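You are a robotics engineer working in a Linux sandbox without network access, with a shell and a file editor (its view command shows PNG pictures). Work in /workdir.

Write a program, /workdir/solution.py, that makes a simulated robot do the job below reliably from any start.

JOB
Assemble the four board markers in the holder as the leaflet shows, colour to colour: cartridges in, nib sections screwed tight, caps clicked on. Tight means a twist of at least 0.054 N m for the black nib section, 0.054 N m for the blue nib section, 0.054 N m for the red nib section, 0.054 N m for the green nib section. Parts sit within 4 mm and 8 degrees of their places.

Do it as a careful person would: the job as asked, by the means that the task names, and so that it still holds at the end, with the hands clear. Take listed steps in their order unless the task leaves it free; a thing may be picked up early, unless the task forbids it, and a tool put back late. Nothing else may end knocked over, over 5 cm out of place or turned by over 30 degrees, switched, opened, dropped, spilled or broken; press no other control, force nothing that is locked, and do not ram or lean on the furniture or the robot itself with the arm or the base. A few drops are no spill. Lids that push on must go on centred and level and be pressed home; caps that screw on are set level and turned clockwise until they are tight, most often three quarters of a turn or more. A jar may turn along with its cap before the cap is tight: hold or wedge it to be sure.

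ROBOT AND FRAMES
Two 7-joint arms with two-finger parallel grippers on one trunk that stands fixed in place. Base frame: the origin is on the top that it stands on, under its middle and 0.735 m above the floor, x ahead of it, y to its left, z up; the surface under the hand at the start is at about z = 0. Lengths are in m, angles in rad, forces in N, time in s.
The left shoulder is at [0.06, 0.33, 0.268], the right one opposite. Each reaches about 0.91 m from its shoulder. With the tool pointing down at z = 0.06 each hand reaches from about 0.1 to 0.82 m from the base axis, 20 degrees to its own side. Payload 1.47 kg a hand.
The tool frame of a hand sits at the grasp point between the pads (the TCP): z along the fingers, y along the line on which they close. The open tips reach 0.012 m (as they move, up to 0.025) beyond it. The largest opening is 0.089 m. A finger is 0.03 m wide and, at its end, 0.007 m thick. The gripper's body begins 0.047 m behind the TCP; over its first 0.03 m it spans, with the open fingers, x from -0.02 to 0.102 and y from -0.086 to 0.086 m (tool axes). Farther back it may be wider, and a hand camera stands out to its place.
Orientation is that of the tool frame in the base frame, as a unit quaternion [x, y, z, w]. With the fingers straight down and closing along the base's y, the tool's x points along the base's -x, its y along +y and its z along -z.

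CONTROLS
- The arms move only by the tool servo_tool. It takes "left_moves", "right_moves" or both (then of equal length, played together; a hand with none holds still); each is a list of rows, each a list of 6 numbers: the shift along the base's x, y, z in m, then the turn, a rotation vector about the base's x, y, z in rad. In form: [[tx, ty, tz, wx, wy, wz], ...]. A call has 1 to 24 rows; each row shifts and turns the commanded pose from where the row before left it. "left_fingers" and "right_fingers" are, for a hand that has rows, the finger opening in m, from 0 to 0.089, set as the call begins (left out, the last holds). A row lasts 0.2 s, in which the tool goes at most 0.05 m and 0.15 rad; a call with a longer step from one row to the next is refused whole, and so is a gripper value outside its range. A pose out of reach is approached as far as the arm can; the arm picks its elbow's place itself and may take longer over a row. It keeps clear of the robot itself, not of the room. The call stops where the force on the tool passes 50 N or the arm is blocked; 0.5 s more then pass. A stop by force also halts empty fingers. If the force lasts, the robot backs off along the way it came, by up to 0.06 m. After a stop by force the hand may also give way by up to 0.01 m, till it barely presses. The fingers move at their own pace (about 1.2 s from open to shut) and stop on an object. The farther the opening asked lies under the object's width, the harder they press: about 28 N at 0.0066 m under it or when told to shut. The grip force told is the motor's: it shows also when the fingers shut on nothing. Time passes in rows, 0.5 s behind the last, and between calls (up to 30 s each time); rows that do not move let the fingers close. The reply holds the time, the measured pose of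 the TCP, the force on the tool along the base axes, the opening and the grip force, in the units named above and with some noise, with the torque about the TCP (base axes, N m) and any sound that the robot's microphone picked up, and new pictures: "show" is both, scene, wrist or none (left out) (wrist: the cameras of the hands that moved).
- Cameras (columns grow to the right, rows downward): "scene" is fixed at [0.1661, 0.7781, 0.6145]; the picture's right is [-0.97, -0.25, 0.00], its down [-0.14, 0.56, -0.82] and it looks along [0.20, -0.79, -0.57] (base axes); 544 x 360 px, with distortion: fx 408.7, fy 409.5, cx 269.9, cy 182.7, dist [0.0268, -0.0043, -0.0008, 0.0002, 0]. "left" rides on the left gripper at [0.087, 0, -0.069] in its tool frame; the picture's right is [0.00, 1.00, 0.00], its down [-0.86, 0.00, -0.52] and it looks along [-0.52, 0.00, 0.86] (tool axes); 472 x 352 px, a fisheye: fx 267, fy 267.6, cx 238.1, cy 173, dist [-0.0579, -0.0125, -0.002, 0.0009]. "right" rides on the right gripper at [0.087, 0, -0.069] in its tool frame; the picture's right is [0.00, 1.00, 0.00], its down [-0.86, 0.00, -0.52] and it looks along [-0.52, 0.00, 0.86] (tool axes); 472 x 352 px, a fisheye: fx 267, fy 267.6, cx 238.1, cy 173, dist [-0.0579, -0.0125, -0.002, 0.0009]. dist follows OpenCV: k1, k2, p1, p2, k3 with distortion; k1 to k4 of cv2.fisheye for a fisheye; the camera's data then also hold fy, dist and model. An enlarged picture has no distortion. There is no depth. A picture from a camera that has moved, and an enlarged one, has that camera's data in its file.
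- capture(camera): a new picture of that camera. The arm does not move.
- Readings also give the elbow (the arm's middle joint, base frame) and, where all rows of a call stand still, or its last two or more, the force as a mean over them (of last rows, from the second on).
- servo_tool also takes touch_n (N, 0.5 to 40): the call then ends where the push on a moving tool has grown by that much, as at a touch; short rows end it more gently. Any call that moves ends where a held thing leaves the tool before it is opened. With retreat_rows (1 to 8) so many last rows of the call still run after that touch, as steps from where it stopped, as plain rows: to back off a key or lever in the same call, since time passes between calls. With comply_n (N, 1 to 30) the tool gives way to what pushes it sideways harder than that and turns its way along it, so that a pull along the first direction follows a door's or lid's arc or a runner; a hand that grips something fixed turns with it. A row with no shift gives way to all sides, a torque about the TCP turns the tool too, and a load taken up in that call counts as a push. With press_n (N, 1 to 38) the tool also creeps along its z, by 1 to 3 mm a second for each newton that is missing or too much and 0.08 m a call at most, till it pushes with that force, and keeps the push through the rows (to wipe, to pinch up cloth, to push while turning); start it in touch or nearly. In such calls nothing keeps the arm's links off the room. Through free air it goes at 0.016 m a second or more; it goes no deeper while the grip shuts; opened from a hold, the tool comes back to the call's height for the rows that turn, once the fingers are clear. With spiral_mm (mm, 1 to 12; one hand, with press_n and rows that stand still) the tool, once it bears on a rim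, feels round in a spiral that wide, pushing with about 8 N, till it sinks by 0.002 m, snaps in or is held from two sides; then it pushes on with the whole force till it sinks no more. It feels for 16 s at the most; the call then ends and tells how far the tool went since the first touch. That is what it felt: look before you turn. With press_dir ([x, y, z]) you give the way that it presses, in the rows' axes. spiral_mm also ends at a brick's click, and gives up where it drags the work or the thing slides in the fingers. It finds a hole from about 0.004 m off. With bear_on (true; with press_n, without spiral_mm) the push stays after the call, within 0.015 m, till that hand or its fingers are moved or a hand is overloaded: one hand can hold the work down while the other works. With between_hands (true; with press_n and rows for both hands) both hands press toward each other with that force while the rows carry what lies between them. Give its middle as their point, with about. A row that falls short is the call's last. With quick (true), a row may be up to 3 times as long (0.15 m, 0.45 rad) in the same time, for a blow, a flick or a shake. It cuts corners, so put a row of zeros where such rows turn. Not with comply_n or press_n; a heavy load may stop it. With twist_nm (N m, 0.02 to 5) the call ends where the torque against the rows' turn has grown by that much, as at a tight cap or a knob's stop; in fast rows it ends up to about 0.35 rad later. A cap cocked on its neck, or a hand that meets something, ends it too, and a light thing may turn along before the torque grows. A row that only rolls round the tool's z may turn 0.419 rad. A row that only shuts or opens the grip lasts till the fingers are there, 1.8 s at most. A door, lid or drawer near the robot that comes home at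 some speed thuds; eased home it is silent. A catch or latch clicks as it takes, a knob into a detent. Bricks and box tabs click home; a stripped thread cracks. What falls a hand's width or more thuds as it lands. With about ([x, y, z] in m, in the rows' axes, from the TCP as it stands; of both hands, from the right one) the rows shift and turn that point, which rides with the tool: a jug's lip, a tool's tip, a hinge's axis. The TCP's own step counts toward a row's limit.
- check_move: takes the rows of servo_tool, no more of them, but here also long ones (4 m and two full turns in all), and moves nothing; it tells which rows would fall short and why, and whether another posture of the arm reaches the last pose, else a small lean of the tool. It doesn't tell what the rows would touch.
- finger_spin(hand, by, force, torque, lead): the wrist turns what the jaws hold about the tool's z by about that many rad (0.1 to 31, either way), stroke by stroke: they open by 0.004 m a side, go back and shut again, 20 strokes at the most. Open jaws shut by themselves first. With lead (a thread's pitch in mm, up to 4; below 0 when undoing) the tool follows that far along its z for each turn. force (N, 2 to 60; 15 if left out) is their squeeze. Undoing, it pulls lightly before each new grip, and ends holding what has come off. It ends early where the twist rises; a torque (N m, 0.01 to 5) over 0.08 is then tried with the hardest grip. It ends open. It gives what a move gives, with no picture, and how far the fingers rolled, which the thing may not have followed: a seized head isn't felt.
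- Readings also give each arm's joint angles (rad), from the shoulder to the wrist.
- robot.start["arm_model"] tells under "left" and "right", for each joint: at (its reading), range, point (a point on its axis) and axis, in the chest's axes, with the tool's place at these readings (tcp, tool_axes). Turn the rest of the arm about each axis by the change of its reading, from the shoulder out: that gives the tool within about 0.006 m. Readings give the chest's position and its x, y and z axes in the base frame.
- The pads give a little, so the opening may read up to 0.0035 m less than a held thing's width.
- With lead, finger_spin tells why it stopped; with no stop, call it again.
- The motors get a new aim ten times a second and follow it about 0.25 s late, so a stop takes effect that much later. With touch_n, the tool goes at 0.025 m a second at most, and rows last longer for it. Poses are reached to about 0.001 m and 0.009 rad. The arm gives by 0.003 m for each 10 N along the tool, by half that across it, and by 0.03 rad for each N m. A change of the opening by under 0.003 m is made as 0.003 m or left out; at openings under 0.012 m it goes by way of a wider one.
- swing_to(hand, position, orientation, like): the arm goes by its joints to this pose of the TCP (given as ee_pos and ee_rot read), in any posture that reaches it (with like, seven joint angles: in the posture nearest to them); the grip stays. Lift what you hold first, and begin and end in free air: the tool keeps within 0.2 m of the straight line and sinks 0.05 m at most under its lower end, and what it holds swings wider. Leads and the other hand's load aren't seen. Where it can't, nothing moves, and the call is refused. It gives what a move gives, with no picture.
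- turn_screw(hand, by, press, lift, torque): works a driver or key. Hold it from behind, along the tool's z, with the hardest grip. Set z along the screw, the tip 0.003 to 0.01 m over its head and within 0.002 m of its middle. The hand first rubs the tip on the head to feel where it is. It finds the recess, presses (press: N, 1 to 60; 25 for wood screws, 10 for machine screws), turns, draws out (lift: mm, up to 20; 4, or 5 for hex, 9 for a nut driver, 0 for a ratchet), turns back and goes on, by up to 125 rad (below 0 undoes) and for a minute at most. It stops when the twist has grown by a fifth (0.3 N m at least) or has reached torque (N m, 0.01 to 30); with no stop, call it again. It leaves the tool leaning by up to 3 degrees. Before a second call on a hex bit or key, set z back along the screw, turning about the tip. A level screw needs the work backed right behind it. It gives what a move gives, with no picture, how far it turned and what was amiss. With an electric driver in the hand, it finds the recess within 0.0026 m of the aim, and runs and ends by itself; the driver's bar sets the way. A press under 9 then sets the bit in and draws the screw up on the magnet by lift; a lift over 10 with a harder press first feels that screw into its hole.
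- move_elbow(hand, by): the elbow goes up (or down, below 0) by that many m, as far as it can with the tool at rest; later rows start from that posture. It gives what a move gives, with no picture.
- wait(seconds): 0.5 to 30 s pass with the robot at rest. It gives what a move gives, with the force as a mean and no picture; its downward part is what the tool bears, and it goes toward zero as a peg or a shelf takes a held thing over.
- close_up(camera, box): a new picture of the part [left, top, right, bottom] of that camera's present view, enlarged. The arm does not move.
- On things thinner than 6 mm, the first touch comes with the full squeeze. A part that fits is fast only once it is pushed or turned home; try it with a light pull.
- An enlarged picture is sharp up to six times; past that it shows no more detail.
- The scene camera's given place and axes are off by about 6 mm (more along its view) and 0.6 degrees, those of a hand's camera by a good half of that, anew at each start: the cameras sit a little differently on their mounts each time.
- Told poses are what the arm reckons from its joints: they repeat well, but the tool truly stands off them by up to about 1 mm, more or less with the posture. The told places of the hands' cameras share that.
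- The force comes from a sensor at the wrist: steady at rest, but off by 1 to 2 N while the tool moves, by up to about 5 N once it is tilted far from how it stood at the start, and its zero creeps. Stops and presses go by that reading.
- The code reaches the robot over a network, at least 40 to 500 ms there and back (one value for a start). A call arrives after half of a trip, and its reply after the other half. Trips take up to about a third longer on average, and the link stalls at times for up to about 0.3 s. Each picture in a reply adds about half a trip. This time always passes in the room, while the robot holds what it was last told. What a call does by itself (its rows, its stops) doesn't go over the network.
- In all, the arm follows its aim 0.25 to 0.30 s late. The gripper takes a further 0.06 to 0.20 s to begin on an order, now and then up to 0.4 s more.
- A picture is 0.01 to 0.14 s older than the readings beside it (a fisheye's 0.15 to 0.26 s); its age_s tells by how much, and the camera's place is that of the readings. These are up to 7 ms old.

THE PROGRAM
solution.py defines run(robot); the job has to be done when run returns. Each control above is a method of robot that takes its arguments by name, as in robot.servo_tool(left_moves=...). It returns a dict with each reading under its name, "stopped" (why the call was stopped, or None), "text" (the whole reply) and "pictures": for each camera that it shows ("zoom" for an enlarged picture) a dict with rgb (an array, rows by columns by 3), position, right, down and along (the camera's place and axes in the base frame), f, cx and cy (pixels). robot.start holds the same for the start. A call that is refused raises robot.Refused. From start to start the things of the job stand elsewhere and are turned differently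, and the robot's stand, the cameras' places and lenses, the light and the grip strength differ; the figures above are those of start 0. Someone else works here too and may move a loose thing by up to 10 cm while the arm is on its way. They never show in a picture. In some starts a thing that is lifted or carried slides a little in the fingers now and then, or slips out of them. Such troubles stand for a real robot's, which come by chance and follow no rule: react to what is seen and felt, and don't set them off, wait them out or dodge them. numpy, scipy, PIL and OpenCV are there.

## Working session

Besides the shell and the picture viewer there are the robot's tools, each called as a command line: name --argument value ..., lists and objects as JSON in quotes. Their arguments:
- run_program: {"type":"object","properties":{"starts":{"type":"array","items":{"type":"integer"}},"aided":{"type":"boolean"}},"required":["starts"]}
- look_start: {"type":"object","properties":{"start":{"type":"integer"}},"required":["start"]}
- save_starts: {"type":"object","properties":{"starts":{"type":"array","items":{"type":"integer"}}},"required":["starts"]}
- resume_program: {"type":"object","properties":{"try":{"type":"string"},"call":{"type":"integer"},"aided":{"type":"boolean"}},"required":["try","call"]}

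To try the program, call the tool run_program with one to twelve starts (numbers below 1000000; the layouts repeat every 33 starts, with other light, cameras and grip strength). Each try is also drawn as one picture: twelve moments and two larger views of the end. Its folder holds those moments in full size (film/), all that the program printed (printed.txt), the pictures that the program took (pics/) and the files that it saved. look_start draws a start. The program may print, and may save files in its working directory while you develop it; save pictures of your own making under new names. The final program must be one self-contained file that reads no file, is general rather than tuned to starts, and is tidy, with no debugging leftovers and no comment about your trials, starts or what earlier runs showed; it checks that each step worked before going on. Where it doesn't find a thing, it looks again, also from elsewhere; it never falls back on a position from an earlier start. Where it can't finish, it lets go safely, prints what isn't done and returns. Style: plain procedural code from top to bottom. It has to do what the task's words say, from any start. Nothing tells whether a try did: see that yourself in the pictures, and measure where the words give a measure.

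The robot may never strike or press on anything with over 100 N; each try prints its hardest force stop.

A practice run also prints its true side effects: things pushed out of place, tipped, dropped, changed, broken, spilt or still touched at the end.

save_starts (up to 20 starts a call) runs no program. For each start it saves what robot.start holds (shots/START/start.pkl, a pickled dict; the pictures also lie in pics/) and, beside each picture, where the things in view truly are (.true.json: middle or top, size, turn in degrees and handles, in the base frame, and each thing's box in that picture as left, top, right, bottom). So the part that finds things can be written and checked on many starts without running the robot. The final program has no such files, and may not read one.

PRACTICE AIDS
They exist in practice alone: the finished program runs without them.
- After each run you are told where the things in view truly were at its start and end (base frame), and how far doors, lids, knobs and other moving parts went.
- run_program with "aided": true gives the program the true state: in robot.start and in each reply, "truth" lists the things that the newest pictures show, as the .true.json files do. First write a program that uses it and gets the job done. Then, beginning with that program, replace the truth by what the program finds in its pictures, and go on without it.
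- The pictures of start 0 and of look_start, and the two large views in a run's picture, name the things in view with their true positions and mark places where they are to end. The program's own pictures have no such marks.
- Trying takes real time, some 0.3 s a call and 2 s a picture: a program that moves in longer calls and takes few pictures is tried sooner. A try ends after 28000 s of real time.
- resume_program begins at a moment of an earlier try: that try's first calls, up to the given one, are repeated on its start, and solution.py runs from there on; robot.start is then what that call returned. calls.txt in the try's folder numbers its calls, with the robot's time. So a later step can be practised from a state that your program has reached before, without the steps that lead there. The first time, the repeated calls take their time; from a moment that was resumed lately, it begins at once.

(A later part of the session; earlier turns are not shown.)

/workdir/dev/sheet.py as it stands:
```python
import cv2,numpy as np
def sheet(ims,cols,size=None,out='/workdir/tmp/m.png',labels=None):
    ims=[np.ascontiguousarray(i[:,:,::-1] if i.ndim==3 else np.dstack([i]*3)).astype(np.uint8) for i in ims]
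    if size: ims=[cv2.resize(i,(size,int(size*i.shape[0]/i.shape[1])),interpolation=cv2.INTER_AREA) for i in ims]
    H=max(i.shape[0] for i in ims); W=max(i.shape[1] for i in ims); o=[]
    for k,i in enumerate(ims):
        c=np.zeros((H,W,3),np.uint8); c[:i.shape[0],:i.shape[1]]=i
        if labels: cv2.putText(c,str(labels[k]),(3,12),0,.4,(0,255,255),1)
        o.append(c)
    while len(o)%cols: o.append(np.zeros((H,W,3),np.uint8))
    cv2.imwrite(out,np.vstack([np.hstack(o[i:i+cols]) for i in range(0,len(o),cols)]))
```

```bash
cd /workdir && cat src/50_find.py src/55_search.py
```

```text
# ---------------------------------------------------------------- finding things
GOOD_MATCH = 0.45
FAIR_MATCH = 0.3


def spots(views, colour, height, count):
    """The places at a height where the views agree on a small patch of the colour, the clearest first."""
    x, y = np.meshgrid(np.arange(-0.08, 0.64, 0.003), np.arange(-0.3, 0.82, 0.003))
    grid = np.stack([x, y, np.full(x.shape, height)], 2)
    values = np.array([sample(view, colour, grid) for view in views])
    seen = np.isfinite(values).sum(0)
    shared = np.where(seen > 1, np.nansum(values, 0) - np.nan_to_num(values).max(0) / 2, 0) / np.maximum(seen - 0.5, 1)
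    patch = ndimage.gaussian_filter(shared, 1.5) - ndimage.gaussian_filter(shared, 7)
    peaks = (patch == ndimage.maximum_filter(patch, 7)) & (patch > 0.1)
    places = grid[peaks][np.argsort(-patch[peaks])]
    return [place for place in places if len(showing(views, place)) > 1][:count]


def find_holder(views):
    """The holder's pose and the colours of its holes, found by its red tag or at its last place, or None."""
    guesses = [(1, world['holder'])] if 'holder' in world else []
    axes = np.repeat(turn_about(2, np.arange(180) * np.pi / 90), 4, 0)
    for tag in spots(views, 'red', 0.037, 8):
        tops = tag - (axes @ np.tile([[[x], [TAG_PLACE], [0]] for x in HOLE_PLACES], (180, 1, 1)))[:, :, 0]
        scores = holder_match(showing(views, tag), tops, axes, coarse=True)
        guesses += [(scores[i], dict(top=tops[i], axes=axes[i])) for i in np.argsort(-scores)[:2]]
    found = []
    for _, holder in sorted(guesses, key=lambda guess: -guess[0])[:4]:
        near = showing(views, holder['top']) or views
        holder = fit_holder(holder, near, (0.003, 0.003, 0.004, 0.03))
        tags = holder['top'] + np.array([[x, TAG_PLACE, 0] for x in HOLE_PLACES]) @ holder['axes'].T
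        looks = np.nansum([[sample(view, colour, tags[None])[0] for colour in COLOURS] for view in views], 0)
        order = max(itertools.permutations(range(4)), key=lambda slots: looks[range(4), slots].sum())
        if holder['match'] > GOOD_MATCH and looks[range(4), order].min() > 0.5:
            found.append(dict(holder, holes={colour: HOLE_PLACES[slot] for colour, slot in zip(COLOURS, order)}))
    return max(found, key=lambda holder: holder['match'], default=None)


def resting_axes(kind):
    """Groups of the directions that a part's axis may have at rest, each with the height of its spot."""
    spot, dip = SHAPES[kind]['spot'], SHAPES[kind]['dip']
    lying = np.array([heading(a) * np.cos(dip) - UP * np.sin(dip) for a in np.arange(24) * np.pi / 12])
    groups = [(lying, SHAPES[kind]['rest'] - spot * np.sin(dip)), (UP[None], spot + 0.003)]
    return groups + [(-UP[None], spot)] if kind == 'cap' else groups


def odd_axes(kind):
    """Such groups for a part that leans on something, or lies or stands on a rack or on the holder."""
    sloping = np.array([heading(a) * np.cos(slope) + UP * np.sin(slope)
                        for a in np.arange(24) * np.pi / 12 for slope in np.arange(-3, 4) * 0.28])
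    return ([(sloping, height) for height in (0.015, 0.03, 0.045)]
            + [(UP[None], SHAPES[kind]['spot'] + foot) for foot in (0.019, 0.035)])


def turned_round(part):
    """A part's pose with its ends swapped and its coloured stretch where it was."""
    lying_nib = part['kind'] == 'nib' and not is_upright(part)
    axis = part['axis'] * [-1, -1, 1 if lying_nib else -1]
    return dict(part, axis=axis, base=part['base'] + (part['axis'] - axis) * SHAPES[part['kind']]['hue'] / 2)


def slid_along(part, views):
    """A part's best pose on the line of its axis."""
    bases = part['base'] + np.outer(np.linspace(-0.6, 0.6, 61) * SHAPES[part['kind']]['hue'], part['axis'])
    return dict(part, base=bases[part_match(part, views, bases, np.tile(part['axis'], (61, 1))).argmax()])


def refit(part, views, shift, turn):
    """A loose part's pose from views from several sides, from a guess that may have it the wrong way round."""
    axes, spread = frame(UP, part['axis']), np.array([shift, shift, shift, turn, turn, 0.15])
    if is_long(part['kind']):
        part = fit_part(part, views, axes, spread)
        guesses = [slid_along(guess, views) for guess in (part, turned_round(part))]
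    else:
        guesses = [part, turned_round(part)] if part['kind'] == 'nib' else [part]
    part = max((fit_part(guess, views, axes, spread) for guess in guesses), key=lambda fit: fit['match'])
    if part['kind'] == 'cap' and right_way_round(part, views) < 0:
        part = turned_round(part)
    return fit_part(part, views, axes, spread / 2)


def rack_slots():
    middle, axes = world['board']
    return middle + np.outer(RACK_SLOTS, axes[:, 1]) + RACK_PLACE * axes[:, 0]


def rough_poses(part, views, solids, groups):
    """The most likely poses of a part outside the solids, each with the views that show it."""
    x, y = np.meshgrid(*[np.linspace(-0.008, 0.008, 5)] * 2)
    shifts, guesses = np.stack([x.ravel(), y.ravel(), 0 * x.ravel()], 1), []
    for directions, height in groups:
        axes = np.repeat(directions, len(shifts), 0)
        places = spots(views, part['colour'], height + 0.005, 60)
        count = 16 if part['colour'] == 'black' else 6
        if 'board' in world and is_long(part['kind']) and len(directions) == 1:
            places, count = list(rack_slots() + UP * (height + 0.005)) + places, count + 4
        for place in [place for place in places if gap_to(solids, place[None], 0.0) > 0][:count]:
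            near = showing(views, place)
            if len(near) > 1:
                bases = place + np.tile(shifts, (len(directions), 1)) - axes * SHAPES[part['kind']]['spot']
                scores = part_match(part, near, bases, axes, coarse=True)
                guesses.append((scores.max(), dict(part, base=bases[scores.argmax()], axis=axes[scores.argmax()]), near))
    guesses.sort(key=lambda guess: -guess[0])
    return [guess[1:] for guess in guesses[:2 * len(groups)] if guess[0] > 0.15]


def find_parts(views, names, solids):
    """The poses of those of the named parts that the views show outside the solids. A single one may rest anyhow."""
    candidates = []
    for kind, colour in names:
        groups = resting_axes(kind) + (odd_axes(kind) if len(names) == 1 else [])
        candidates += [refit(guess, near, 0.003, 0.1 if len(names) == 1 else 0.04)
                       for guess, near in rough_poses(dict(kind=kind, colour=colour), views, solids, groups)]
    found = {}
    for part in sorted(candidates, key=lambda part: -part['match']):
        name = part['kind'], part['colour']
        taken = [solid for other in found.values() for solid in part_solids(other)]
        spot = part['base'] + part['axis'] * SHAPES[part['kind']]['spot']
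        if name not in found and part['match'] > FAIR_MATCH and gap_to(taken + solids, spot[None], 0.002) > 0:
            found[name] = part
    return found


def locate_board(parts):
    """The board's middle and axes, from the row in which barrels and cartridges stand in their racks, or None."""
    rods = np.array([part['base'] * [1, 1, 0] for part in parts.values() if part['axis'][2] > 0.9])
    board, most = None, 5
    for (left, right), slot in itertools.product(itertools.permutations(rods, 2), RACK_SLOTS):
        if left[1] - right[1] > 0.24:
            axes = frame(UP, np.cross(left - right, UP))
            apart = rods[:, None] - left - np.outer(RACK_SLOTS - slot, axes[:, 1])
            misses = np.linalg.norm(apart, axis=2)
            count = np.maximum(0, 1 - (misses / 0.006) ** 2).sum()
            if count > most:
                board, most = (left + apart[misses < 0.006].mean(0) - axes @ [RACK_PLACE, slot, 0], axes), count
    return board


def at_rest(part):
    """A loose part's pose with the height and slope that the board or the table gives it, where that is plain."""
    kind, (middle, axes) = part['kind'], world['board']
    lying, dip = not is_upright(part), SHAPES[kind]['dip']
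    ends = part['base'] + np.outer([0, 0.8 * length_of(kind)], part['axis'])
    outside = (np.abs((ends - middle) @ axes) - BOARD_HALF)[:, :2].max(1)
    if outside.max() > -0.002 and outside.min() < 0.011:
        return part
    axis = unit(part['axis'] * [1, 1, 0]) * np.cos(dip) - UP * np.sin(dip) if lying else UP * np.sign(part['axis'][2])
    base = middle_of(part) - axis * length_of(kind) / 2
    height = BOARD_TOP * (outside.max() < 0) + (SHAPES[kind]['rest'] if lying else length_of(kind) * (axis[2] < 0))
    plain = abs(base[2] - height) < 0.003 and angle_between(axis, part['axis']) < 0.08
    return dict(part, axis=axis, base=np.r_[base[:2], height]) if plain else part


def locate_leaflet(views):
    """The foot and axes of the leaflet, by the grey panel on it; if that isn't seen, a pose that keeps well off it."""
    middle, axes = world['board']
    foot, lean = middle + axes[:, 0] * 0.171, turn_about(1, LEAFLET_LEAN)
    edges = [([0, y, u], [0, 0, way]) for y in np.linspace(-0.19, -0.06, 12) for u, way in ((0.049, -1), (0.091, 1))]
    edges += [([0, y, u], [0, way, 0]) for u in np.linspace(0.052, 0.088, 8) for y, way in ((-0.195, -1), (-0.057, 1))]
    points, ways = np.moveaxis(np.array(edges), 1, 0) @ (axes @ lean).T
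    near = showing(views, foot + points.mean(0)) or views

    def score(offsets, widths=(0.001, 0.003)):
        moved = foot + offsets[:, None, :2] @ axes.T[:2] + points + offsets[:, None, 2:] * np.cross(UP, points)
        return agreement([rise(view, 'pale', moved, ways[None], widths) for view in near])

    grid = np.array(list(itertools.product(np.arange(-0.05, 0.07, 0.005), np.arange(-0.07, 0.07, 0.005), [0])))
    rough = grid[np.argmax(score(grid, (0.004,)))]
    offset = rough + climb(lambda offsets: score(rough + offsets), np.array([0.003, 0.003, 0.02]))
    if score(offset[None])[0] < 0.3:
        return foot - axes[:, 0] * 0.03, axes
    return foot + axes[:, :2] @ offset[:2], turn_about(2, offset[2]) @ axes
# ---------------------------------------------------------------- searching the table
SURVEYS = ([(0.44, -0.03), (0.16, -0.03), (0.16, 0.25), (0.44, 0.25), (0.44, 0.53), (0.16, 0.53)],
           [(0.25, 0.68), (0.47, 0.66), (0.5, 0.39), (0.3, 0.39), (0.06, 0.16), (0.3, 0.11), (0.5, 0.11), (0.33, -0.17)])


def calibrate(hand):
    """Measures where the hand's camera really sits, by its own fingers against the table."""
    set_fingers(hand, 0.04)
    for ahead in (0.3, 0.22, 0.38):
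        views = []
        for posture in viewpoints(hand, np.array([ahead, SHOULDER[hand][1] * 0.35, 0]), 0.45, 2, 0.12):
            if go_to(hand, posture):
                p, R = tool_pose(hand)
                views.append(close_up(hand, p + R @ [0.01, 0, 0.015], 0.04, masked=False))
        offset, match = camera_offset(views) if views else (None, 0)
        if match > 0.6:
            world['lens'][hand]['eye'] = CAMERA_PLACE + offset
            return True
    return False


def aim_cameras(views):
    """Corrects the cameras' axes, in the views as well, by the holder as they show it from several sides."""
    for hand in HANDS:
        own = [view for view in views if view['hand'] == hand]
        near, lens = showing(own, world['holder']['top']), world['lens'][hand]
        if len(near) > 2:
            turn = camera_turn(world['holder'], near)
            lens.update(eye=turn @ lens['eye'], axes=turn @ lens['axes'])
            for view in own:
                view.update(eye=view['p'] + view['R'] @ lens['eye'], axes=view['R'] @ lens['axes'])


def survey(places):
    return [view for x, y in places for view in look_round(np.array([x, y, 0.02]))]


def note_holder(holder):
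    """Takes over a new pose of the holder; what is set in it goes along."""
    world['holder'] = holder
    for name, part in world['parts'].items():
        if 'sunk' in part:
            note_seated(name, part['sunk'])


def note_seated(name, sunk=0.0):
    seat = seat_pose(name)
    world['parts'][name] = dict(seat, base=seat['base'] - UP * sunk, sunk=sunk)


def look_for_holder():
    """Finds the holder anew, first round its last place and then everywhere."""
    views = look_round(world['holder']['top'], 0.45, 0.2)
    for places in SURVEYS + ([],):
        holder = find_holder(views) if len(views) > 1 else None
        if holder:
            if np.linalg.norm(holder['top'] - world['holder']['top']) > 0.02:
                views += look_round(holder['top'], 0.4, 0.13)
            if abs(holder['top'][2] - world['holder']['top'][2]) < 0.004:
                holder['top'][2] = world['holder']['top'][2]
            note_holder(fit_holder(holder, showing(views, holder['top']) or views, (0.001, 0.001, 0, 0.005)))
            return True
        views += survey(places)
    return False


def confirm(part):
    """Looks closely at what seems to be a loose part, and tells whether it is. It is noted as what it turns out to be."""
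    kind, colour = part['kind'], part['colour']
    views = look_round(middle_of(part), 0.34, 0.05 + 0.4 * length_of(kind))
    if len(views) > 1:
        alike = [other for other in KINDS if is_long(other) == is_long(kind)
                 and 'sunk' not in world['parts'].get((other, colour), {})]
        part = max((refit(dict(part, kind=other), views, 0.003, 0.08) for other in alike), key=lambda fit: fit['match'])
    name, lowest = (part['kind'], colour), part_balls(part)[:, 2].min()
    if lowest > 0.001 and part['match'] > world['parts'].get(name, dict(match=0.38 if is_long(kind) else 0.52))['match']:
        world['parts'][name] = at_rest(part)
    return (kind, colour) in world['parts']


def note_parts(names, views):
    """Notes those of the parts that the views show and a close look confirms; tells whether all are now known."""
    mistaken = []
    for _ in range(3):
        missing = [name for name in names if name not in world['parts']]
        found = find_parts(views, missing, room_solids() + robot_solids('left') + thing_solids() + mistaken)
        wrong = [part for part in found.values() if not confirm(part)]
        if not wrong:
            break
        mistaken += [solid for part in wrong for solid in part_solids(part)]
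    return all(name in world['parts'] for name in names)


def look_for(name, place):
    """Finds a part anew, first round the place where it was last and then everywhere."""
    world['parts'].pop(name, None)
    if note_parts([name], look_round(np.r_[place[:2], 0.02], 0.42, 0.17)):
        return True
    return any(note_parts([name], survey(places)) for places in SURVEYS)


def take_stock():
    """Finds the holder, the board, the leaflet and all parts; tells whether it did."""
    names, views = list(itertools.product(KINDS, COLOURS)), []
    for places in SURVEYS:
        views += survey(places)
        if 'holder' not in world:
            holder = find_holder(views)
            if not holder:
                continue
            world['holder'] = holder
            views += look_round(holder['top'], 0.36, 0.11)
            aim_cameras(views)
            world['holder'] = fit_holder(holder, showing(views, holder['top']), (0.001, 0.001, 0.001, 0.005))
        if 'board' not in world:
            rods = find_parts(views, names[:8], robot_solids('left') + [holder_solid()])
            board = locate_board(rods)
            if not board:
                continue
            world['board'] = board
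            world['leaflet'] = locate_leaflet(views)
            world['parts'] = {name: at_rest(rod) for name, rod in rods.items() if rod['axis'][2] > 0.9
                              and np.linalg.norm(rack_slots() - rod['base'] * [1, 1, 0], axis=1).min() < 0.005}
        if note_parts(names[:8], views) & note_parts(names[8:], views):
            return True
    return False
```

```bash
cd /workdir && cat dev/trace.py dev/lib.py dev/resume.sh dev/build.sh; ls runs/041_start43; grep -n "" runs/041_start43/trace.txt | tail -40
```

```text
# ---- development tracing (not part of the final program)
import pickle, time, traceback, base64, zlib
np.set_printoptions(precision=4, suppress=True, linewidth=200)
_T = dict(n=0, truth={}, t=0, depth=0, tiles=[], log=[], t0=time.time(), last=None)
_TN = {'barrel': 'barrel', 'cartridge': 'ink cartridge', 'nib': 'nib section', 'cap': 'marker cap'}
def _say(*a):
    with open('trace.txt', 'a') as f: print(f"{_T['n']}" + ' ' * min(_T['depth'], 2), *a, file=f)
def _mm(v): return '(' + ' '.join(f'{x*1e3:.1f}' for x in v) + ')'
class _Proxy:
    def __init__(s, r): s.r = r; s.start = r.start; s.Refused = r.Refused
    def __getattr__(s, k):
        def f(**a):
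            try: r = getattr(s.r, k)(**a)
            except s.Refused as e:
                _T['n'] += 1; _say('REFUSED', k, a.get('hand'), np.round(a.get('like', []), 2).tolist(), str(e)[:200]); raise
            _T['n'] += 1; _T['t'] = r.get('t', _T['t'])
            if k == 'close_up': _T['truth'] = {t['name']: t for t in r.get('truth', [])}
            ex = [l for l in r['text'].split('\n') if l and not l.startswith(('left_', 'right_', 'chest', 't:', 'left joints', 'right joints', 'stopped in row', 'stops so far'))] if k != 'close_up' else []
            h = a.get('hand') or ('left' if 'left_moves' in a else 'right')
            if k != 'close_up':
                rows = a.get(h + '_moves')
                _T['log'].append(f"{_T['n']} {_T['t']:.1f} {k} {h} " + (f"{len(rows)}x{_mm(np.sum(rows, 0)[:3])}{np.sum(rows, 0)[3:].round(2)} " if rows else '')
                    + str({x: y for x, y in a.items() if 'moves' not in x and x not in ('hand', 'position', 'orientation', 'like')})
                    + f" -> {_mm(r[h + '_ee_pos'])} F{r[h + '_ft_force']} T{r[h + '_wrist_torque'][2]} w{r[h + '_grip_width']} q{np.round(r[h + '_joint angles'], 2).tolist()} {r['stopped'] or ''} {ex or ''}")
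            if r.get('stopped') and 'touch_n' not in a and 'twist_nm' not in a and 'spiral_mm' not in a or ex or 'spiral_mm' in a: _say('  !', k[:5], (r['stopped'] or '').replace('stopped in row 4 (left hand): ', '')[:(14 if 'spiral_mm' in a else 110)], ' | '.join(ex).replace('the left tool went since the first touch:', 'went')[:200])
            return r
        return f
def _err(part):
    t = _T['truth'].get(part['colour'] + ' ' + _TN[part['kind']])
    return f"err{_mm(middle_of(part) - t['centre'])} tilt{t['tilt']}" if t else ''
def _tile(view, parts, label):
    im = ((view['rgb'] / 255.) ** .75 * 255).astype('uint8').copy()
    for part in parts:
        sh = SHAPES[part['kind']]
        P, _ = part_edges(sum(sh.get('held' if 'width' in part else 'seated' if 'sunk' in part else 'edges', sh['edges']).values(), []), view['eye'], part['base'][None], part['axis'][None])
        for a in pixels_of(view, P[0]): cv2.circle(im, tuple(np.clip(a, -999, 999).round().astype(int).tolist()), 1, (255, 255, 0), -1)
    im = cv2.resize(im, (320, 320), interpolation=cv2.INTER_AREA); cv2.putText(im, f"{_T['n']} {label}", (3, 14), 0, .45, (255, 0, 255), 1)
    _T['tiles'].append(im)
def _wrap(name, before=None, after=None):
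    f = globals()[name]
    def g(*a, **k):
        if before: before(*a, **k)
        _T['depth'] += 1
        try: r = f(*a, **k)
        finally: _T['depth'] -= 1
        if after: after(r, *a, **k)
        return r
    globals()[name] = g
def _state():
    return {k: v for k, v in world.items() if k not in ('robot', 'reading')}
def _check(*a):
    _T.setdefault('states', {})[_T['n']] = pickle.dumps(_state())
def _st(P):
    l = P['load']; return f"{P['hand']} b{np.degrees(np.arctan2(l['axis'][0], -l['axis'][2])):.0f}{'E' if l['axis'][1] else ''} open+{(P['opening'] - l['width']) * 1e3:.0f} roll{P['R'][2, 1]:.1f} grip{l['cost']:.1f} cost{P['cost']:.1f}"
_fp = fit_part
def fit_part(*a, **k):
    _T['last'] = _fp(*a, **k); _T['views'] = a[1]; return _T['last']
def _keep(tag): _T.setdefault('kept', []).append((_T['n'], tag, _T['last'], [{k: v for k, v in w.items() if k not in COLOURS + ('light', 'pale', 'r', 'g', 'b')} for w in _T['views']], _T['truth']))
_wrap('calibrate', after=lambda r, h: _say('calibrate', h, r, _mm(world['lens'][h]['eye'] - CAMERA_PLACE)))
_wrap('take_stock', after=lambda r: _say('stock', r, 'holder', world.get('holder', {}).get('match'), 'missing', [n for n in itertools.product(KINDS, COLOURS) if n not in world['parts']], [round(float(p['match']), 2) for p in world['parts'].values()]))
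def _conf(r, p):
    q = world['parts'][p['kind'], p['colour']] if r else _T['last']
    _say('confirm', p['colour'], p['kind'], r, f"{p['match']:.2f}->{q['match']:.2f}", _mm(middle_of(q)), f"up{q['axis'][2]:.1f}", _err(q)); r or _tile(_T['views'][0], [q], 'rejected')
_wrap('confirm', after=_conf)
_wrap('fit_in', before=lambda n: (_check(), _say('==', *n)), after=lambda r, n: r or (_check(), _say('FAILED', *n)))
_wrap('take', before=lambda s: _say('take', _st(s)), after=lambda r, s: r == 'held' or _say('TAKE', r))
_wrap('see_again', after=lambda r, h, p: (_say('see', f"{_T['last']['match']:.2f}", 'moved', _mm(middle_of(_T['last']) - middle_of(p)), _err(_T['last'])), _tile(_T['views'][0], [_T['last']], 'see'), _keep('see')))
def _rel(p):
    a, b = (_T['truth'].get(p['colour'] + n) for n in (' nib section', ' barrel'))
    if p['kind'] != 'nib' or not (a and b): return ''
    rel = a['yaw'] - b['yaw']; return f"rel {(_T.setdefault('rel' + p['colour'], rel) - rel + 180) % 360 - 180:.0f}"
def _fih(r, l, v):
    p, R = v[-1]['p'], v[-1]['R']; fit = _T['last']; _T['hand'] = in_base_frame(r, p, R)
    if len(v) < 2: return
    _T['last'] = l; _T['views'] = v; _keep('hand')
    t = _T['truth'].get(l['colour'] + ' ' + _TN[l['kind']])
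    _say('in hand', f"{fit['match']:.2f}/{part_match(l, [dict(w, **{k: world['lens'][w['hand']][k] for k in ('eye', 'axes')}) for w in v], l['base'][None], l['axis'][None])[0]:.2f}", 'FIT' if r is not l else 'nom', _mm(fit['base'] - l['base']), f"turn {np.cross(l['axis'], fit['axis'])[1]:.3f}", t and 'true-nom(tool)' + _mm((t['centre'] - middle_of(in_base_frame(l, p, R))) @ R) + f" tilt{t['tilt']}")
_wrap('fit_in_hand', after=_fih)
_wrap('fit_target', after=lambda r, n, v, bh: (_say('target', f"holder {_T['hm']:.2f}" if bh else f"{_T['last']['match']:.2f} " + _err(_T['last']), None if r is None else _mm(r - seat_pose(n)['base'])), _tile(v, [_T['hand'], _T['last']], 'aim'), _keep('target')))
_wrap('lower_in', after=lambda r, h, s: _say('lower_in' if r else 'LOWER_IN FAILED', _mm(in_base_frame(world['held'][h], *tool_pose(h))['base'] - s) if world['held'][h] else 'lost'))
_wrap('look_down_on', after=lambda r, s, p: (_say('top', f"{_T['last']['match']:.2f}", _mm(_T['last']['base'] - seat_pose((p['kind'], p['colour']))['base']), _T['last']['axis'][:2].round(3), _err(_T['last']), 'rolls', np.round(s['rolls'], 1), s['hand'], _rel(p)), _tile(_T['views'][0], [_T['last']], 'top'), _keep('top')))
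_wrap('fit_holder', after=lambda r, *a: _T.update(hm=r['match']))
_wrap('drag', before=lambda s: _say('DRAG', _st(s), _mm(s['shift'])))
_wrap('come_down', after=lambda r, s: r == 'there' or _say('COME_DOWN', r))
_fh = find_holder
def find_holder(views):
    r = _fh(views)
    if 'holder' in world: _T['last'] = r; _T['views'] = views[:6]; len(views) < 7 and _keep('holder'); _say('find_holder', r and round(r['match'], 2))
    return r
_wrap('look_for', before=lambda n, p: _say('LOOK_FOR', *n), after=lambda r, n, p: r or _say('NOT FOUND'))
_wrap('look_for_holder', before=lambda: _say('LOOK_FOR_HOLDER', _mm(world['holder']['top'])), after=lambda r: _say('holder', r, _mm(world['holder']['top'])))
_wrap('lay_down', before=lambda h, g: _say('LAY_DOWN'))
_wrap('travel', after=lambda r, *a: r or _say('TRAVEL FAILED'))
_wrap('check_standing', after=lambda r, n: _say('stands' if r == 'done' else 'STANDS NOT', f"{_T['last']['match']:.2f}", _err(_T['last'])))
_wrap('screw_tight', before=_check, after=lambda r, n: _say('screw', r))
_wrap('click_on', before=_check, after=lambda r, n: _say('click', r))
_wrap('stroke', before=lambda s, p, a, f, **k: _T.update(z=tool_pose(s['hand'])[0][2] - p[2]), after=lambda r, s, p, a, f, **k: f > 20 and _say('stroke', f, 'stopped' if r else 'free', f"from {_T['z'] * 1e3:.1f} to {(tool_pose(s['hand'])[0][2] - p[2]) * 1e3:.1f}"))
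def _dump():
    open('log.txt', 'w').write('\n'.join(_T['log']) + '\n')
    pickle.dump(_T.get('states'), open('states.pkl', 'wb'))
    if KEEP: pickle.dump(_T.get('kept'), open('kept.pkl', 'wb'))
    t = _T['tiles']
    for i in range(0, len(t), 20):
        s = t[i:i + 20]; s = s + [s[0] * 0] * (-len(s) % 5)
        cv2.imwrite(f'sheet{i // 20}.jpg', np.vstack([np.hstack(s[j:j + 5]) for j in range(0, len(s), 5)])[:, :, ::-1])
    _say('real', round(time.time() - _T['t0']), 'sim', _T['t'])
KEEP = True
RESUME = None
_run = run
def run(robot):
    try:
        if RESUME:
            _T['n'] = RESUME[0]; world['barred'] = {h: [] for h in HANDS}; world.update(pickle.loads(zlib.decompress(base64.b64decode(RESUME[1]))), robot=_Proxy(robot), reading=robot.start)
            resumed()
        else: _run(_Proxy(robot))
    except Exception: _say(traceback.format_exc()); print('CRASH')
    _dump()
def resumed():
    for n in itertools.product(KINDS, COLOURS):
        done = world['parts'][n].get('sunk')
        if (done is None or n[0] in ('nib', 'cap') and not done) and not fit_in(n): break
import glob,pickle,json,time,sys,os
for _f in sorted(glob.glob('/workdir/src/*.py')): exec(compile(open(_f).read(),_f,'exec'))
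np.set_printoptions(precision=4,suppress=True,linewidth=180)
exec(open('/workdir/dev/sheet.py').read())
def datasets(new=False):
    out={}
    for f in sorted(glob.glob('/workdir/runs/028_start*/data.pkl')+glob.glob('/workdir/runs/03[01]_start*/data.pkl')):
        if new and '/031' not in f: continue
        out[int(f.split('start')[1].split('/')[0])]=f
    return dict(sorted(out.items()))
world['chance']=np.random.default_rng(0); world['barred']={h:[] for h in HANDS}
def load(s,cal=True):
    d=pickle.load(open(datasets()[s],'rb'))
    allv=d['views']+[v for vs in d.get('near',{}).values() for v in vs]
    for v in allv+d['fingers']:
        v['told']=(v['eye'],v['axes']); v['eye']=v['p']+v['R']@CAMERA_PLACE; v['axes']=v['R']@CAMERA_AXES; v['masked']=False
    d['off']={}
    for h in HANDS:
        d['off'][h],d['q'+h]=camera_offset([add_layers(v) for v in d['fingers'] if v['hand']==h])
    for v in allv:
        v['eye']=v['eye']+v['R']@d['off'][v['hand']]*cal; v['masked']=True; add_layers(v)
    d['all']=allv
    return d
TN={'barrel':'barrel','cartridge':'ink cartridge','nib':'nib section','cap':'marker cap'}
NAMES=[(k,c) for k in KINDS for c in COLOURS]
def tname(n): return n[1]+' '+TN[n[0]]
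def draw(v,part,half=.035,size=150):
    m=part['base']+part['axis']*SHAPES[part['kind']]['spot']; u=pixels_of(v,m); k=size/2/(half*v['f']/((m-v['eye'])@v['axes'])[2])
    M=np.array([[k,0,size/2-k*u[0]],[0,k,size/2-k*u[1]]]); im=cv2.warpAffine(v['rgb'],M,(size,size),flags=cv2.INTER_CUBIC)
    im=((im/255.)**.75*255).astype('uint8')
    P,W=part_edges(sum(SHAPES[part['kind']]['edges'].values(),[]),v['eye'],part['base'][None],part['axis'][None])
    for a in pixels_of(v,P[0])@M[:,:2].T+M[:,2]: cv2.circle(im,tuple(a.round().astype(int).tolist()),1 if size>200 else 0,(255,255,0),-1)
    cv2.circle(im,tuple((pixels_of(v,part['base'])@M[:,:2].T+M[:,2]).round().astype(int).tolist()),2,(255,0,255),-1)
    return im

def calibrated(s):
    d=load(s); h=find_holder(d['views'])
    for hand in HANDS:
        vs=[v for v in showing(d['all'],h['top']) if v['hand']==hand]
        if len(vs)>2:
            T=camera_turn(h,vs); d['turn']=Rotation.from_matrix(T).as_rotvec()
            for v in d['all']:
                if v['hand']==hand:
                    W=v['R']@T@v['R'].T; v['eye']=v['p']+W@(v['eye']-v['p']); v['axes']=W@v['axes']
    d['holder']=fit_holder(h,showing(d['all'],h['top']),(.001,.001,.001,.005))
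    return d
def cached(s):
    d=pickle.load(open(f'/tmp/cal{s}.pkl','rb')); d['all']=d['views']+[v for vs in d['near'].values() for v in vs]
    for v in d['all']: add_layers(v)
    return d
import re
def restore(run,call):
    """world as it was at the last saved state up to that call, with the joints at that call"""
    S=pickle.load(open(f'/workdir/runs/{run}/states.pkl','rb')); n=max(k for k in S if k<=call); world.update(pickle.loads(S[n])); world['reading']={}
    for l in open(f'/workdir/runs/{run}/log.txt'):
        w=l.split()
        if int(w[0])<=call:
            world['reading'][w[3]+'_joint angles']=eval(re.search(r' q(\[[^]]*\])',l)[1]); world['reading'][w[3]+'_grip_width']=float(re.search(r' w([\d.]+)',l)[1])
    return n
def say(P):
    l=P['load']; return f"{P['hand'][0]}{np.degrees(np.arctan2(l['axis'][0],-l['axis'][2])):.0f}{'E' if l['axis'][1] else ''}/{(P['opening']-l['width'])*1e3:.0f}{'R' if abs(P['R'][2,1])>.15 else ''}:{l['cost']:.1f}:{P['cost']:.1f}"
def views_of(run,first,last):
    """views rebuilt from the saved pictures of the calls first..last"""
    calls=[int(l.split()[0]) for l in open(f'/workdir/runs/{run}/calls.txt') if 'close_up' in l]; pics=sorted(glob.glob(f'/workdir/runs/{run}/pics/*_zoom.png'),key=lambda f:int(os.path.basename(f).split('_')[0]))
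    S=pickle.load(open(f'/workdir/runs/{run}/states.pkl','rb')); tr=open(f'/workdir/runs/{run}/trace.txt').read()
    lens=pickle.loads(S[min(S)])['lens'] if S else {h:dict(axes=CAMERA_AXES,eye=CAMERA_PLACE+np.array(re.search(f'calibrate {h} True \\(([^)]*)',tr)[1].split(),float)/1e3) for h in HANDS}
    L={int(l.split()[0]):l for l in open(f'/workdir/runs/{run}/log.txt')}; out=[]
    for n,f in zip(calls,pics):
        if first<=n<=last:
            j=json.load(open(f[:-3]+'json')); R=np.array([j['right'],j['down'],j['along']]).T@CAMERA_AXES.T; R=Rotation.from_matrix(R).as_matrix(); p=np.array(j['position'])-R@CAMERA_PLACE
            l=L[max(k for k in L if k<n and ' wait ' not in L[k])]; h=l.split()[3]; q=np.array(re.search(r'-> \(([^)]*)',l)[1].split(),float)/1e3
            out.append(add_layers(dict(rgb=cv2.imread(f)[:,:,::-1].copy(),f=j['f'],centre=np.array([j['cx'],j['cy']]),eye=p+R@lens[h]['eye'],axes=R@lens[h]['axes'],hand=h,p=p,R=R,masked=True,opening=float(re.search(r' w([\d.]+)',l)[1]),n=n)))
    return out
def grid(ims,c):
    ims=ims+[ims[0]*0]*(-len(ims)%c); cv2.imwrite('/workdir/tmp/m.png',np.vstack([np.hstack(ims[i:i+c]) for i in range(0,len(ims),c)])[:,:,::-1])
#!/bin/bash
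# dev/resume.sh runs/NNN_startS call [extra.py]: builds solution.py to resume from a saved state
cd /workdir; python3 - "$1" "$2" <<'P'
import sys,pickle,zlib,base64
S=pickle.load(open(sys.argv[1]+'/states.pkl','rb')); n=int(sys.argv[2]); assert n in S,list(S)
open('tmp/res.py','w').write(f"RESUME = ({n}, {base64.b64encode(zlib.compress(S[n])).decode()!r})\n")
P
dev/build.sh dev/trace.py tmp/res.py $3
#!/bin/bash
# dev/build.sh [extra files]: src/*.py (+ extras, appended) -> solution.py
cd /workdir; python3 - "$@" <<'P'
import sys,glob
parts=[open(f).read().strip('\n') for f in sorted(glob.glob('src/*.py'))+sys.argv[1:]]
open('solution.py','w').write('\n\n\n'.join(parts)+'\n')
P
python3 -c "import ast;ast.parse(open('/workdir/solution.py').read())"
calls.txt
film
film.png
kept.pkl
log.txt
pics
printed.txt
sheet0.jpg
sheet1.jpg
sheet2.jpg
solution.py
states.pkl
trace.txt
150:1401  LOOK_FOR cap blue
151:1431   confirm blue cap True 0.95->0.96 (194.6 271.0 18.4) up-0.0 err(-0.4 0.0 -0.6) tilt90
152:1431  take left b-60 open+16 roll0.0 grip2.6 cost12.3
153:1436   see 0.93 moved (-0.2 0.1 -0.0) err(-0.5 0.1 -0.6) tilt90
154:1453  in hand 0.70/0.61 nom (0.2 0.0 -0.1) turn 0.034 true-nom(tool)(0.4 0.1 -1.0) tilt0
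155:1453  target 0.90 err(-1.0 -0.2 0.1) tilt0 (0.0 -0.1 0.0)
156:1457  lower_in (0.5 0.2 3.6)
157:1471   top 0.82 (0.6 -0.9 -1.5) [-0.008  0.01 ] err(-0.6 0.3 -1.7) tilt0 rolls [-1.9  2.2] left 
158:1478     ! servo  heard: snap
159:1495   top 0.82 (0.4 -1.0 -2.5) [-0.002  0.016] err(0.3 0.4 -0.7) tilt0 rolls [-1.9  2.2] left 
160:1496  click done
161:1496 == cap red
162:1496  take left b-45 open+16 roll0.3 grip2.5 cost10.6
163:1505   see 0.83 moved (0.1 -0.0 0.0) err(0.1 0.4 0.1) tilt90
164:1526  in hand 0.73/0.40 FIT (2.2 -0.0 -1.5) turn 0.185 true-nom(tool)(-0.1 0.4 -0.2) tilt1
165:1526  target 0.78 err(0.1 0.6 0.2) tilt0 (0.0 -0.1 0.0)
166:1526  LOWER_IN FAILED (0.1 0.5 37.5)
167:1527  LOOK_FOR_HOLDER (311.1 115.4 39.8)
168:1538   find_holder 0.66
169:1538  holder True (311.0 115.5 39.8)
170:1547  in hand 0.73/0.70 nom (0.6 -0.1 -0.2) turn -0.027 true-nom(tool)(0.9 0.2 -1.5) tilt10
171:1547  target 0.73 err(0.1 0.4 0.0) tilt0 (0.1 -0.4 0.0)
172:1549  lower_in (0.1 -0.2 3.4)
173:1564   top 0.84 (0.3 -0.7 -1.3) [-0.002  0.003] err(-0.7 0.2 -1.4) tilt0 rolls [-2.   2.1] left 
174:1569     ! servo  heard: snap
175:1587   top 0.83 (0.3 -0.4 -2.4) [-0.003 -0.   ] err(0.3 0.5 -0.6) tilt0 rolls [-2.   2.1] left 
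176:1588  click done
177:1588 == cap green
178:1588  take left b-90 open+10 roll-0.0 grip2.6 cost10.1
179:1594   see 0.53 moved (-0.1 -1.2 0.0) 
180:1614  in hand 0.52/0.16 FIT (-8.2 0.1 -10.9) turn 0.490 None
181:1614  target 0.19 err(1.2 0.1 -1.2) tilt0 None
182:1615  LOOK_FOR_HOLDER (311.0 115.5 39.8)
183:1627   find_holder 0.64
184:1627  holder True (310.8 115.9 39.8)
185:1627  LAY_DOWN
186:1627 FAILED cap green
187:1627 LAY_DOWN
188:1636 LAY_DOWN
189:1637 real 1910 sim 2624.0
```

View /workdir/runs/041_start43/sheet2.jpg

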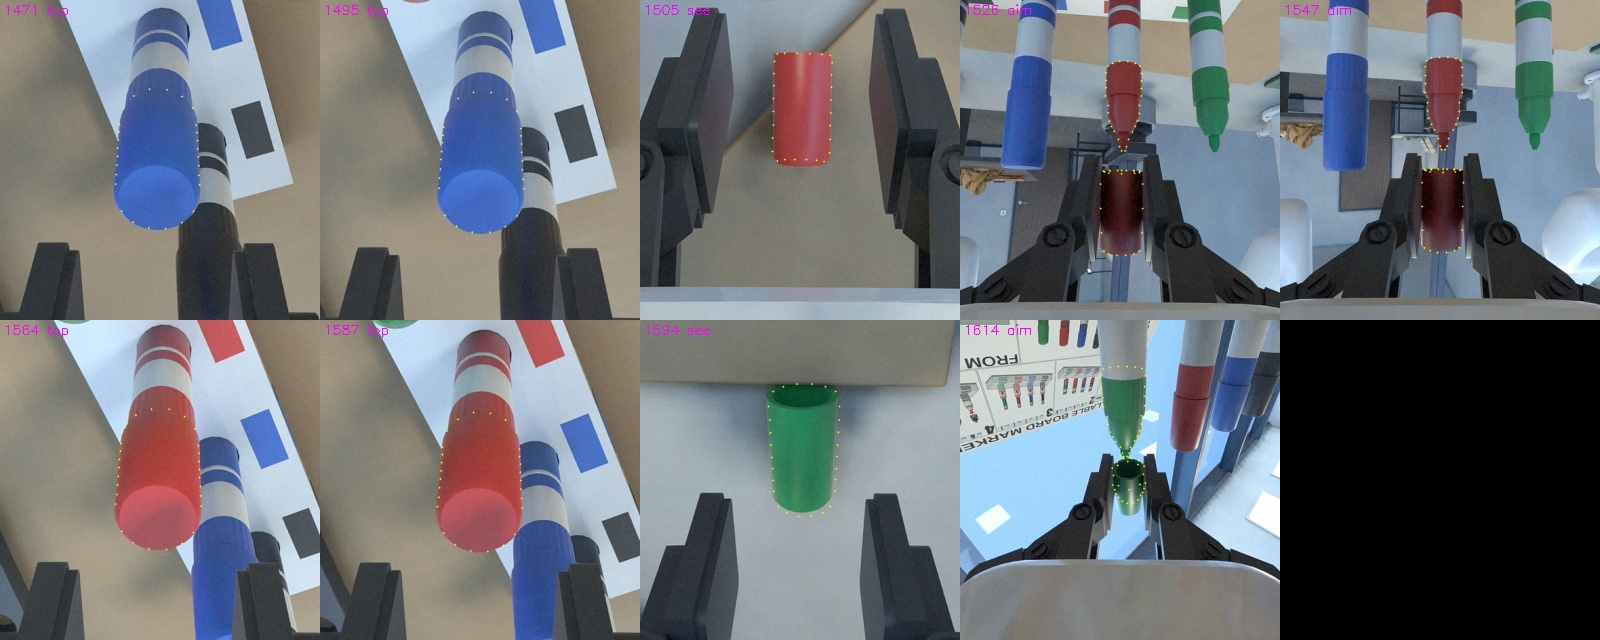

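```bash
cd /workdir && awk '$1>=1586' runs/041_start43/log.txt | cut -c1-260; ls runs/041_start43/pics | tail -12; grep -n "green.*cap\|cap green" runs/041_start43/trace.txt
```

```text
1586 2536.2 wait right {'seconds': 0.6} -> (296.6 -330.4 445.1) F[0.2, -0.3, -1.1] T0.02 w0.0395 q[0.0, -0.7, -0.0, 2.0, 0.0, 1.84, 0.0]  
1588 2537.3 servo_tool left 1x(0.0 -0.0 1.0)[0. 0. 0.] {} -> (315.0 90.9 218.6) F[0.1, 0.4, -1.8] T0.0 w0.028 q[0.43, -0.41, 0.3, 2.45, 0.13, 1.09, 1.0]  
1589 2541.1 servo_tool left 1x(0.0 0.0 0.0)[0. 0. 0.] {'left_fingers': 0.0316} -> (315.0 90.9 218.5) F[-0.1, 0.1, -1.6] T0.0 w0.032 q[0.43, -0.41, 0.3, 2.45, 0.13, 1.09, 1.0]  
1590 2543.3 swing_to left {} -> (123.8 -99.7 203.7) F[0.8, 0.6, -1.5] T0.0 w0.032 q[1.44, -0.09, -0.0, 2.21, -0.04, 1.02, 1.47]  
1591 2548.7 servo_tool left 24x(0.8 0.2 -119.1)[-0. -0.  0.] {'touch_n': 5} -> (124.7 -99.3 83.4) F[0.1, 0.4, -2.0] T0.01 w0.032 q[1.41, 0.12, 0.02, 2.36, -0.05, 0.66, 1.48]  
1592 2549.6 servo_tool left 1x(0.0 0.0 -5.0)[-0. -0.  0.] {'touch_n': 5} -> (124.8 -99.6 78.6) F[0.4, 0.3, -1.3] T0.0 w0.032 q[1.41, 0.13, 0.02, 2.37, -0.05, 0.65, 1.49]  
1593 2550.7 wait right {'seconds': 0.6} -> (296.6 -330.4 445.1) F[0.0, -0.4, -1.1] T0.02 w0.0395 q[0.0, -0.7, -0.0, 2.0, 0.0, 1.84, 0.0]  
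1595 2551.8 servo_tool left 1x(-0.3 -0.9 0.8)[-0. -0.  0.] {} -> (124.2 -100.7 79.7) F[-0.1, 0.6, -1.4] T0.0 w0.032 q[1.41, 0.13, 0.02, 2.36, -0.05, 0.65, 1.5]  
1596 2553.6 servo_tool left 6x(0.3 0.0 -25.1)[-0.   -0.   -0.01] {'touch_n': 3} -> (124.8 -100.1 53.8) F[-0.1, 0.7, -1.2] T0.0 w0.032 q[1.41, 0.19, 0.02, 2.38, -0.07, 0.56, 1.5]  
1597 2554.5 servo_tool left 1x(-0.3 -0.6 0.8)[0.01 0.   0.  ] {} -> (124.4 -101.4 54.9) F[0.2, 0.6, -1.3] T0.0 w0.032 q[1.41, 0.19, 0.02, 2.37, -0.06, 0.58, 1.5]  
1598 2555.3 servo_tool left 1x(0.1 0.7 -0.3)[-0.01 -0.    0.  ] {} -> (124.7 -100.1 54.9) F[0.7, 0.4, -1.3] T0.0 w0.032 q[1.4, 0.19, 0.02, 2.38, -0.05, 0.57, 1.49]  
1599 2557.8 servo_tool left 9x(-0.2 -0.6 -25.3)[ 0.   -0.01  0.  ] {'touch_n': 3} -> (124.8 -100.8 29.7) F[0.2, 0.8, -1.1] T0.0 w0.032 q[1.46, 0.26, -0.03, 2.38, -0.05, 0.5, 1.49]  
1600 2559.2 servo_tool left 1x(0.0 0.0 0.0)[0. 0. 0.] {'left_fingers': 0.0} -> (124.5 -100.7 29.5) F[0.1, 0.6, -1.3] T0.0 w0.022 q[1.46, 0.26, -0.03, 2.38, -0.05, 0.5, 1.5]  
1601 2560.6 servo_tool left 4x(-0.0 0.1 25.0)[0. 0. 0.] {} -> (124.6 -100.8 54.3) F[0.6, 0.6, -1.6] T-0.01 w0.022 q[1.46, 0.19, -0.03, 2.38, -0.05, 0.57, 1.5]  
1602 2562.9 servo_tool left 8x(-0.0 0.7 149.3)[0. 0. 0.] {} -> (124.5 -99.8 204.0) F[0.4, 0.4, -1.7] T0.0 w0.022 q[1.43, -0.09, 0.0, 2.22, -0.04, 1.01, 1.48]  
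1603 2564.5 swing_to left {} -> (212.5 -82.2 232.9) F[-0.1, 0.4, -1.6] T-0.02 w0.0213 q[1.37, -0.04, -0.03, 2.07, -0.28, 1.22, 0.85]  
1604 2566.1 swing_to left {} -> (306.1 -50.5 282.4) F[0.4, 0.2, -1.6] T-0.01 w0.0213 q[1.31, 0.02, -0.05, 1.92, -0.54, 1.43, 0.22]  
1605 2567.2 swing_to left {} -> (311.5 -22.9 266.3) F[0.5, 0.3, -1.3] T0.02 w0.0213 q[1.33, 0.1, -0.0, 1.93, -0.7, 1.58, -0.06]  
1606 2568.4 swing_to left {} -> (318.7 -4.3 267.2) F[0.5, -0.3, -1.3] T0.06 w0.0213 q[1.46, 0.19, -0.08, 1.95, -0.84, 1.73, -0.36]  
1607 2569.6 swing_to left {} -> (321.3 3.2 277.8) F[0.4, -0.3, -1.6] T0.06 w0.0213 q[1.48, 0.28, -0.05, 1.96, -0.99, 1.88, -0.65]  
1608 2570.6 swing_to left {} -> (310.6 29.4 292.3) F[0.6, -0.5, -1.3] T0.1 w0.0213 q[1.52, 0.32, -0.05, 2.01, -1.05, 2.04, -0.7]  
1609 2571.8 wait right {'seconds': 0.6} -> (296.6 -330.4 445.1) F[0.2, -0.8, -1.2] T0.02 w0.0395 q[0.0, -0.7, -0.0, 2.0, 0.0, 1.84, 0.0]  
1611 2577.7 servo_tool left 24x(7.7 7.1 -118.8)[ 0.  0. -0.] {'touch_n': 3} -> (317.3 36.3 174.2) F[0.8, -0.7, -1.1] T0.15 w0.0213 q[1.47, 0.55, -0.03, 2.03, -0.99, 1.89, -0.48]  
1612 2578.5 servo_tool left 1x(0.3 0.3 -4.9)[ 0.  0. -0.] {'touch_n': 3} -> (318.1 37.3 169.6) F[1.0, -0.5, -1.5] T0.15 w0.0213 q[1.47, 0.56, -0.03, 2.03, -0.99, 1.88, -0.47]  
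1613 2579.7 wait right {'seconds': 0.6} -> (296.6 -330.4 445.1) F[0.1, -0.4, -1.2] T0.02 w0.0395 q[0.0, -0.7, -0.0, 2.0, 0.0, 1.84, 0.0]  
1615 2582.5 servo_tool left 7x(0.2 -0.2 122.1)[0. 0. 0.] {} -> (318.2 37.0 291.3) F[0.8, -0.4, -1.7] T0.11 w0.0213 q[1.47, 0.29, -0.01, 2.05, -1.07, 2.03, -0.69]  
1616 2583.9 swing_to left {} -> (332.3 61.3 279.8) F[1.3, 0.4, -1.1] T0.13 w0.0213 q[1.09, 0.22, 0.17, 1.87, -0.74, 1.94, -0.52]  
1617 2585.2 swing_to left {} -> (343.7 47.8 304.9) F[0.6, 0.2, -1.4] T0.05 w0.0213 q[0.73, 0.14, 0.32, 1.69, -0.41, 1.86, -0.37]  
1618 2586.4 swing_to left {} -> (369.6 18.3 378.2) F[0.8, 1.1, -1.2] T0.03 w0.0213 q[0.41, 0.07, 0.43, 1.5, -0.07, 1.78, -0.22]  
1619 2587.6 wait right {'seconds': 0.6} -> (296.7 -330.3 445.1) F[0.2, -0.6, -1.4] T0.02 w0.0395 q[0.0, -0.7, -0.0, 2.0, 0.0, 1.84, 0.0]  
1621 2589.2 swing_to left {} -> (399.7 208.9 372.2) F[-0.1, 0.6, -1.8] T0.01 w0.0213 q[0.2, -0.33, -0.04, 1.97, 0.27, 1.59, 0.14]  
1622 2590.4 wait right {'seconds': 0.6} -> (296.6 -330.4 445.0) F[0.2, -0.6, -1.2] T0.02 w0.0395 q[0.0, -0.7, -0.0, 2.0, 0.0, 1.84, 0.0]  
1624 2592.5 swing_to left {} -> (320.6 100.0 364.4) F[0.2, 0.3, -1.2] T0.01 w0.0213 q[0.78, -0.3, -0.07, 1.93, 0.02, 1.67, -0.88]  
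1625 2594.5 swing_to left {} -> (221.6 22.3 372.8) F[0.7, 0.6, -1.4] T0.02 w0.0213 q[1.37, -0.27, -0.11, 1.89, -0.24, 1.73, -1.9]  
1626 2595.7 wait right {'seconds': 0.6} -> (296.6 -330.3 445.0) F[0.4, -0.6, -1.3] T0.02 w0.0395 q[0.0, -0.7, -0.0, 2.0, 0.0, 1.84, 0.0]  
1628 2598.8 servo_tool left 2x(-25.5 12.5 0.0)[0. 0. 0.] {'touch_n': 5} -> (196.8 35.0 372.1) F[0.4, 0.6, -1.4] T0.0 w0.0213 q[1.39, -0.33, -0.07, 1.95, -0.22, 1.75, -1.85]  
1629 2604.2 servo_tool left 24x(0.0 0.0 -119.1)[0. 0. 0.] {'touch_n': 3} -> (196.2 35.1 252.5) F[0.3, 0.5, -1.1] T0.0 w0.0213 q[1.36, -0.34, -0.07, 2.29, -0.23, 1.41, -1.79]  
1630 2609.7 servo_tool left 24x(0.0 0.0 -119.1)[0. 0. 0.] {'touch_n': 3} -> (196.5 35.5 132.5) F[0.2, 0.5, -1.5] T0.0 w0.0213 q[1.33, -0.18, -0.07, 2.51, -0.26, 1.04, -1.73]  
1631 2614.5 servo_tool left 24x(0.0 0.0 -119.1)[0. 0. 0.] {'touch_n': 3} -> (196.7 35.3 38.0) F[1.2, 1.0, 0.2] T0.03 w0.0213 q[1.3, 0.06, -0.06, 2.58, -0.32, 0.73, -1.65] stopped in row 21 (left hand): the force on the tool changed by as much as was asked; the
1632 2615.5 servo_tool left 1x(0.0 0.0 0.0)[0. 0. 0.] {'left_fingers': 0.0316} -> (196.6 35.4 38.2) F[0.2, 1.4, 0.3] T-0.01 w0.0312 q[1.3, 0.06, -0.06, 2.58, -0.32, 0.74, -1.65]  
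1633 2617.9 servo_tool left 9x(0.2 -46.1 168.5)[0. 0. 0.] {} -> (196.7 -10.5 206.2) F[0.5, 0.1, -1.5] T0.01 w0.0312 q[1.3, -0.15, 0.01, 2.25, -0.21, 1.27, -1.76]  
1634 2618.8 servo_tool left 1x(0.0 -0.3 1.0)[0. 0. 0.] {} -> (196.4 -10.5 207.9) F[0.3, 0.5, -1.2] T0.0 w0.0312 q[1.3, -0.15, 0.01, 2.24, -0.21, 1.28, -1.76]  
1635 2620.9 swing_to left {} -> (382.9 289.0 338.2) F[1.3, -0.1, -1.2] T0.0 w0.0312 q[0.2, -0.42, 0.0, 2.12, -0.1, 1.56, -0.88]  
1636 2623.1 swing_to left {} -> (206.5 515.7 445.2) F[0.4, 0.9, -1.4] T0.01 w0.0312 q[-0.92, -0.7, 0.01, 2.0, 0.0, 1.84, -0.01]  
1637 2624.0 servo_tool right 1x(-0.0 -0.0 1.0)[0. 0. 0.] {} -> (296.6 -330.2 446.1) F[0.1, -0.8, -1.3] T0.02 w0.0395 q[0.0, -0.7, -0.0, 2.0, 0.0, 1.84, 0.0]  
945_zoom.json
945_zoom.png
953_zoom.json
953_zoom.png
976_zoom.json
976_zoom.png
979_zoom.json
979_zoom.png
993_zoom.json
993_zoom.png
997_zoom.json
997_zoom.png
6:150  confirm green cap True 0.86->0.85 (127.0 -99.4 12.3) up-0.0 
177:1588 == cap green
186:1627 FAILED cap green
```

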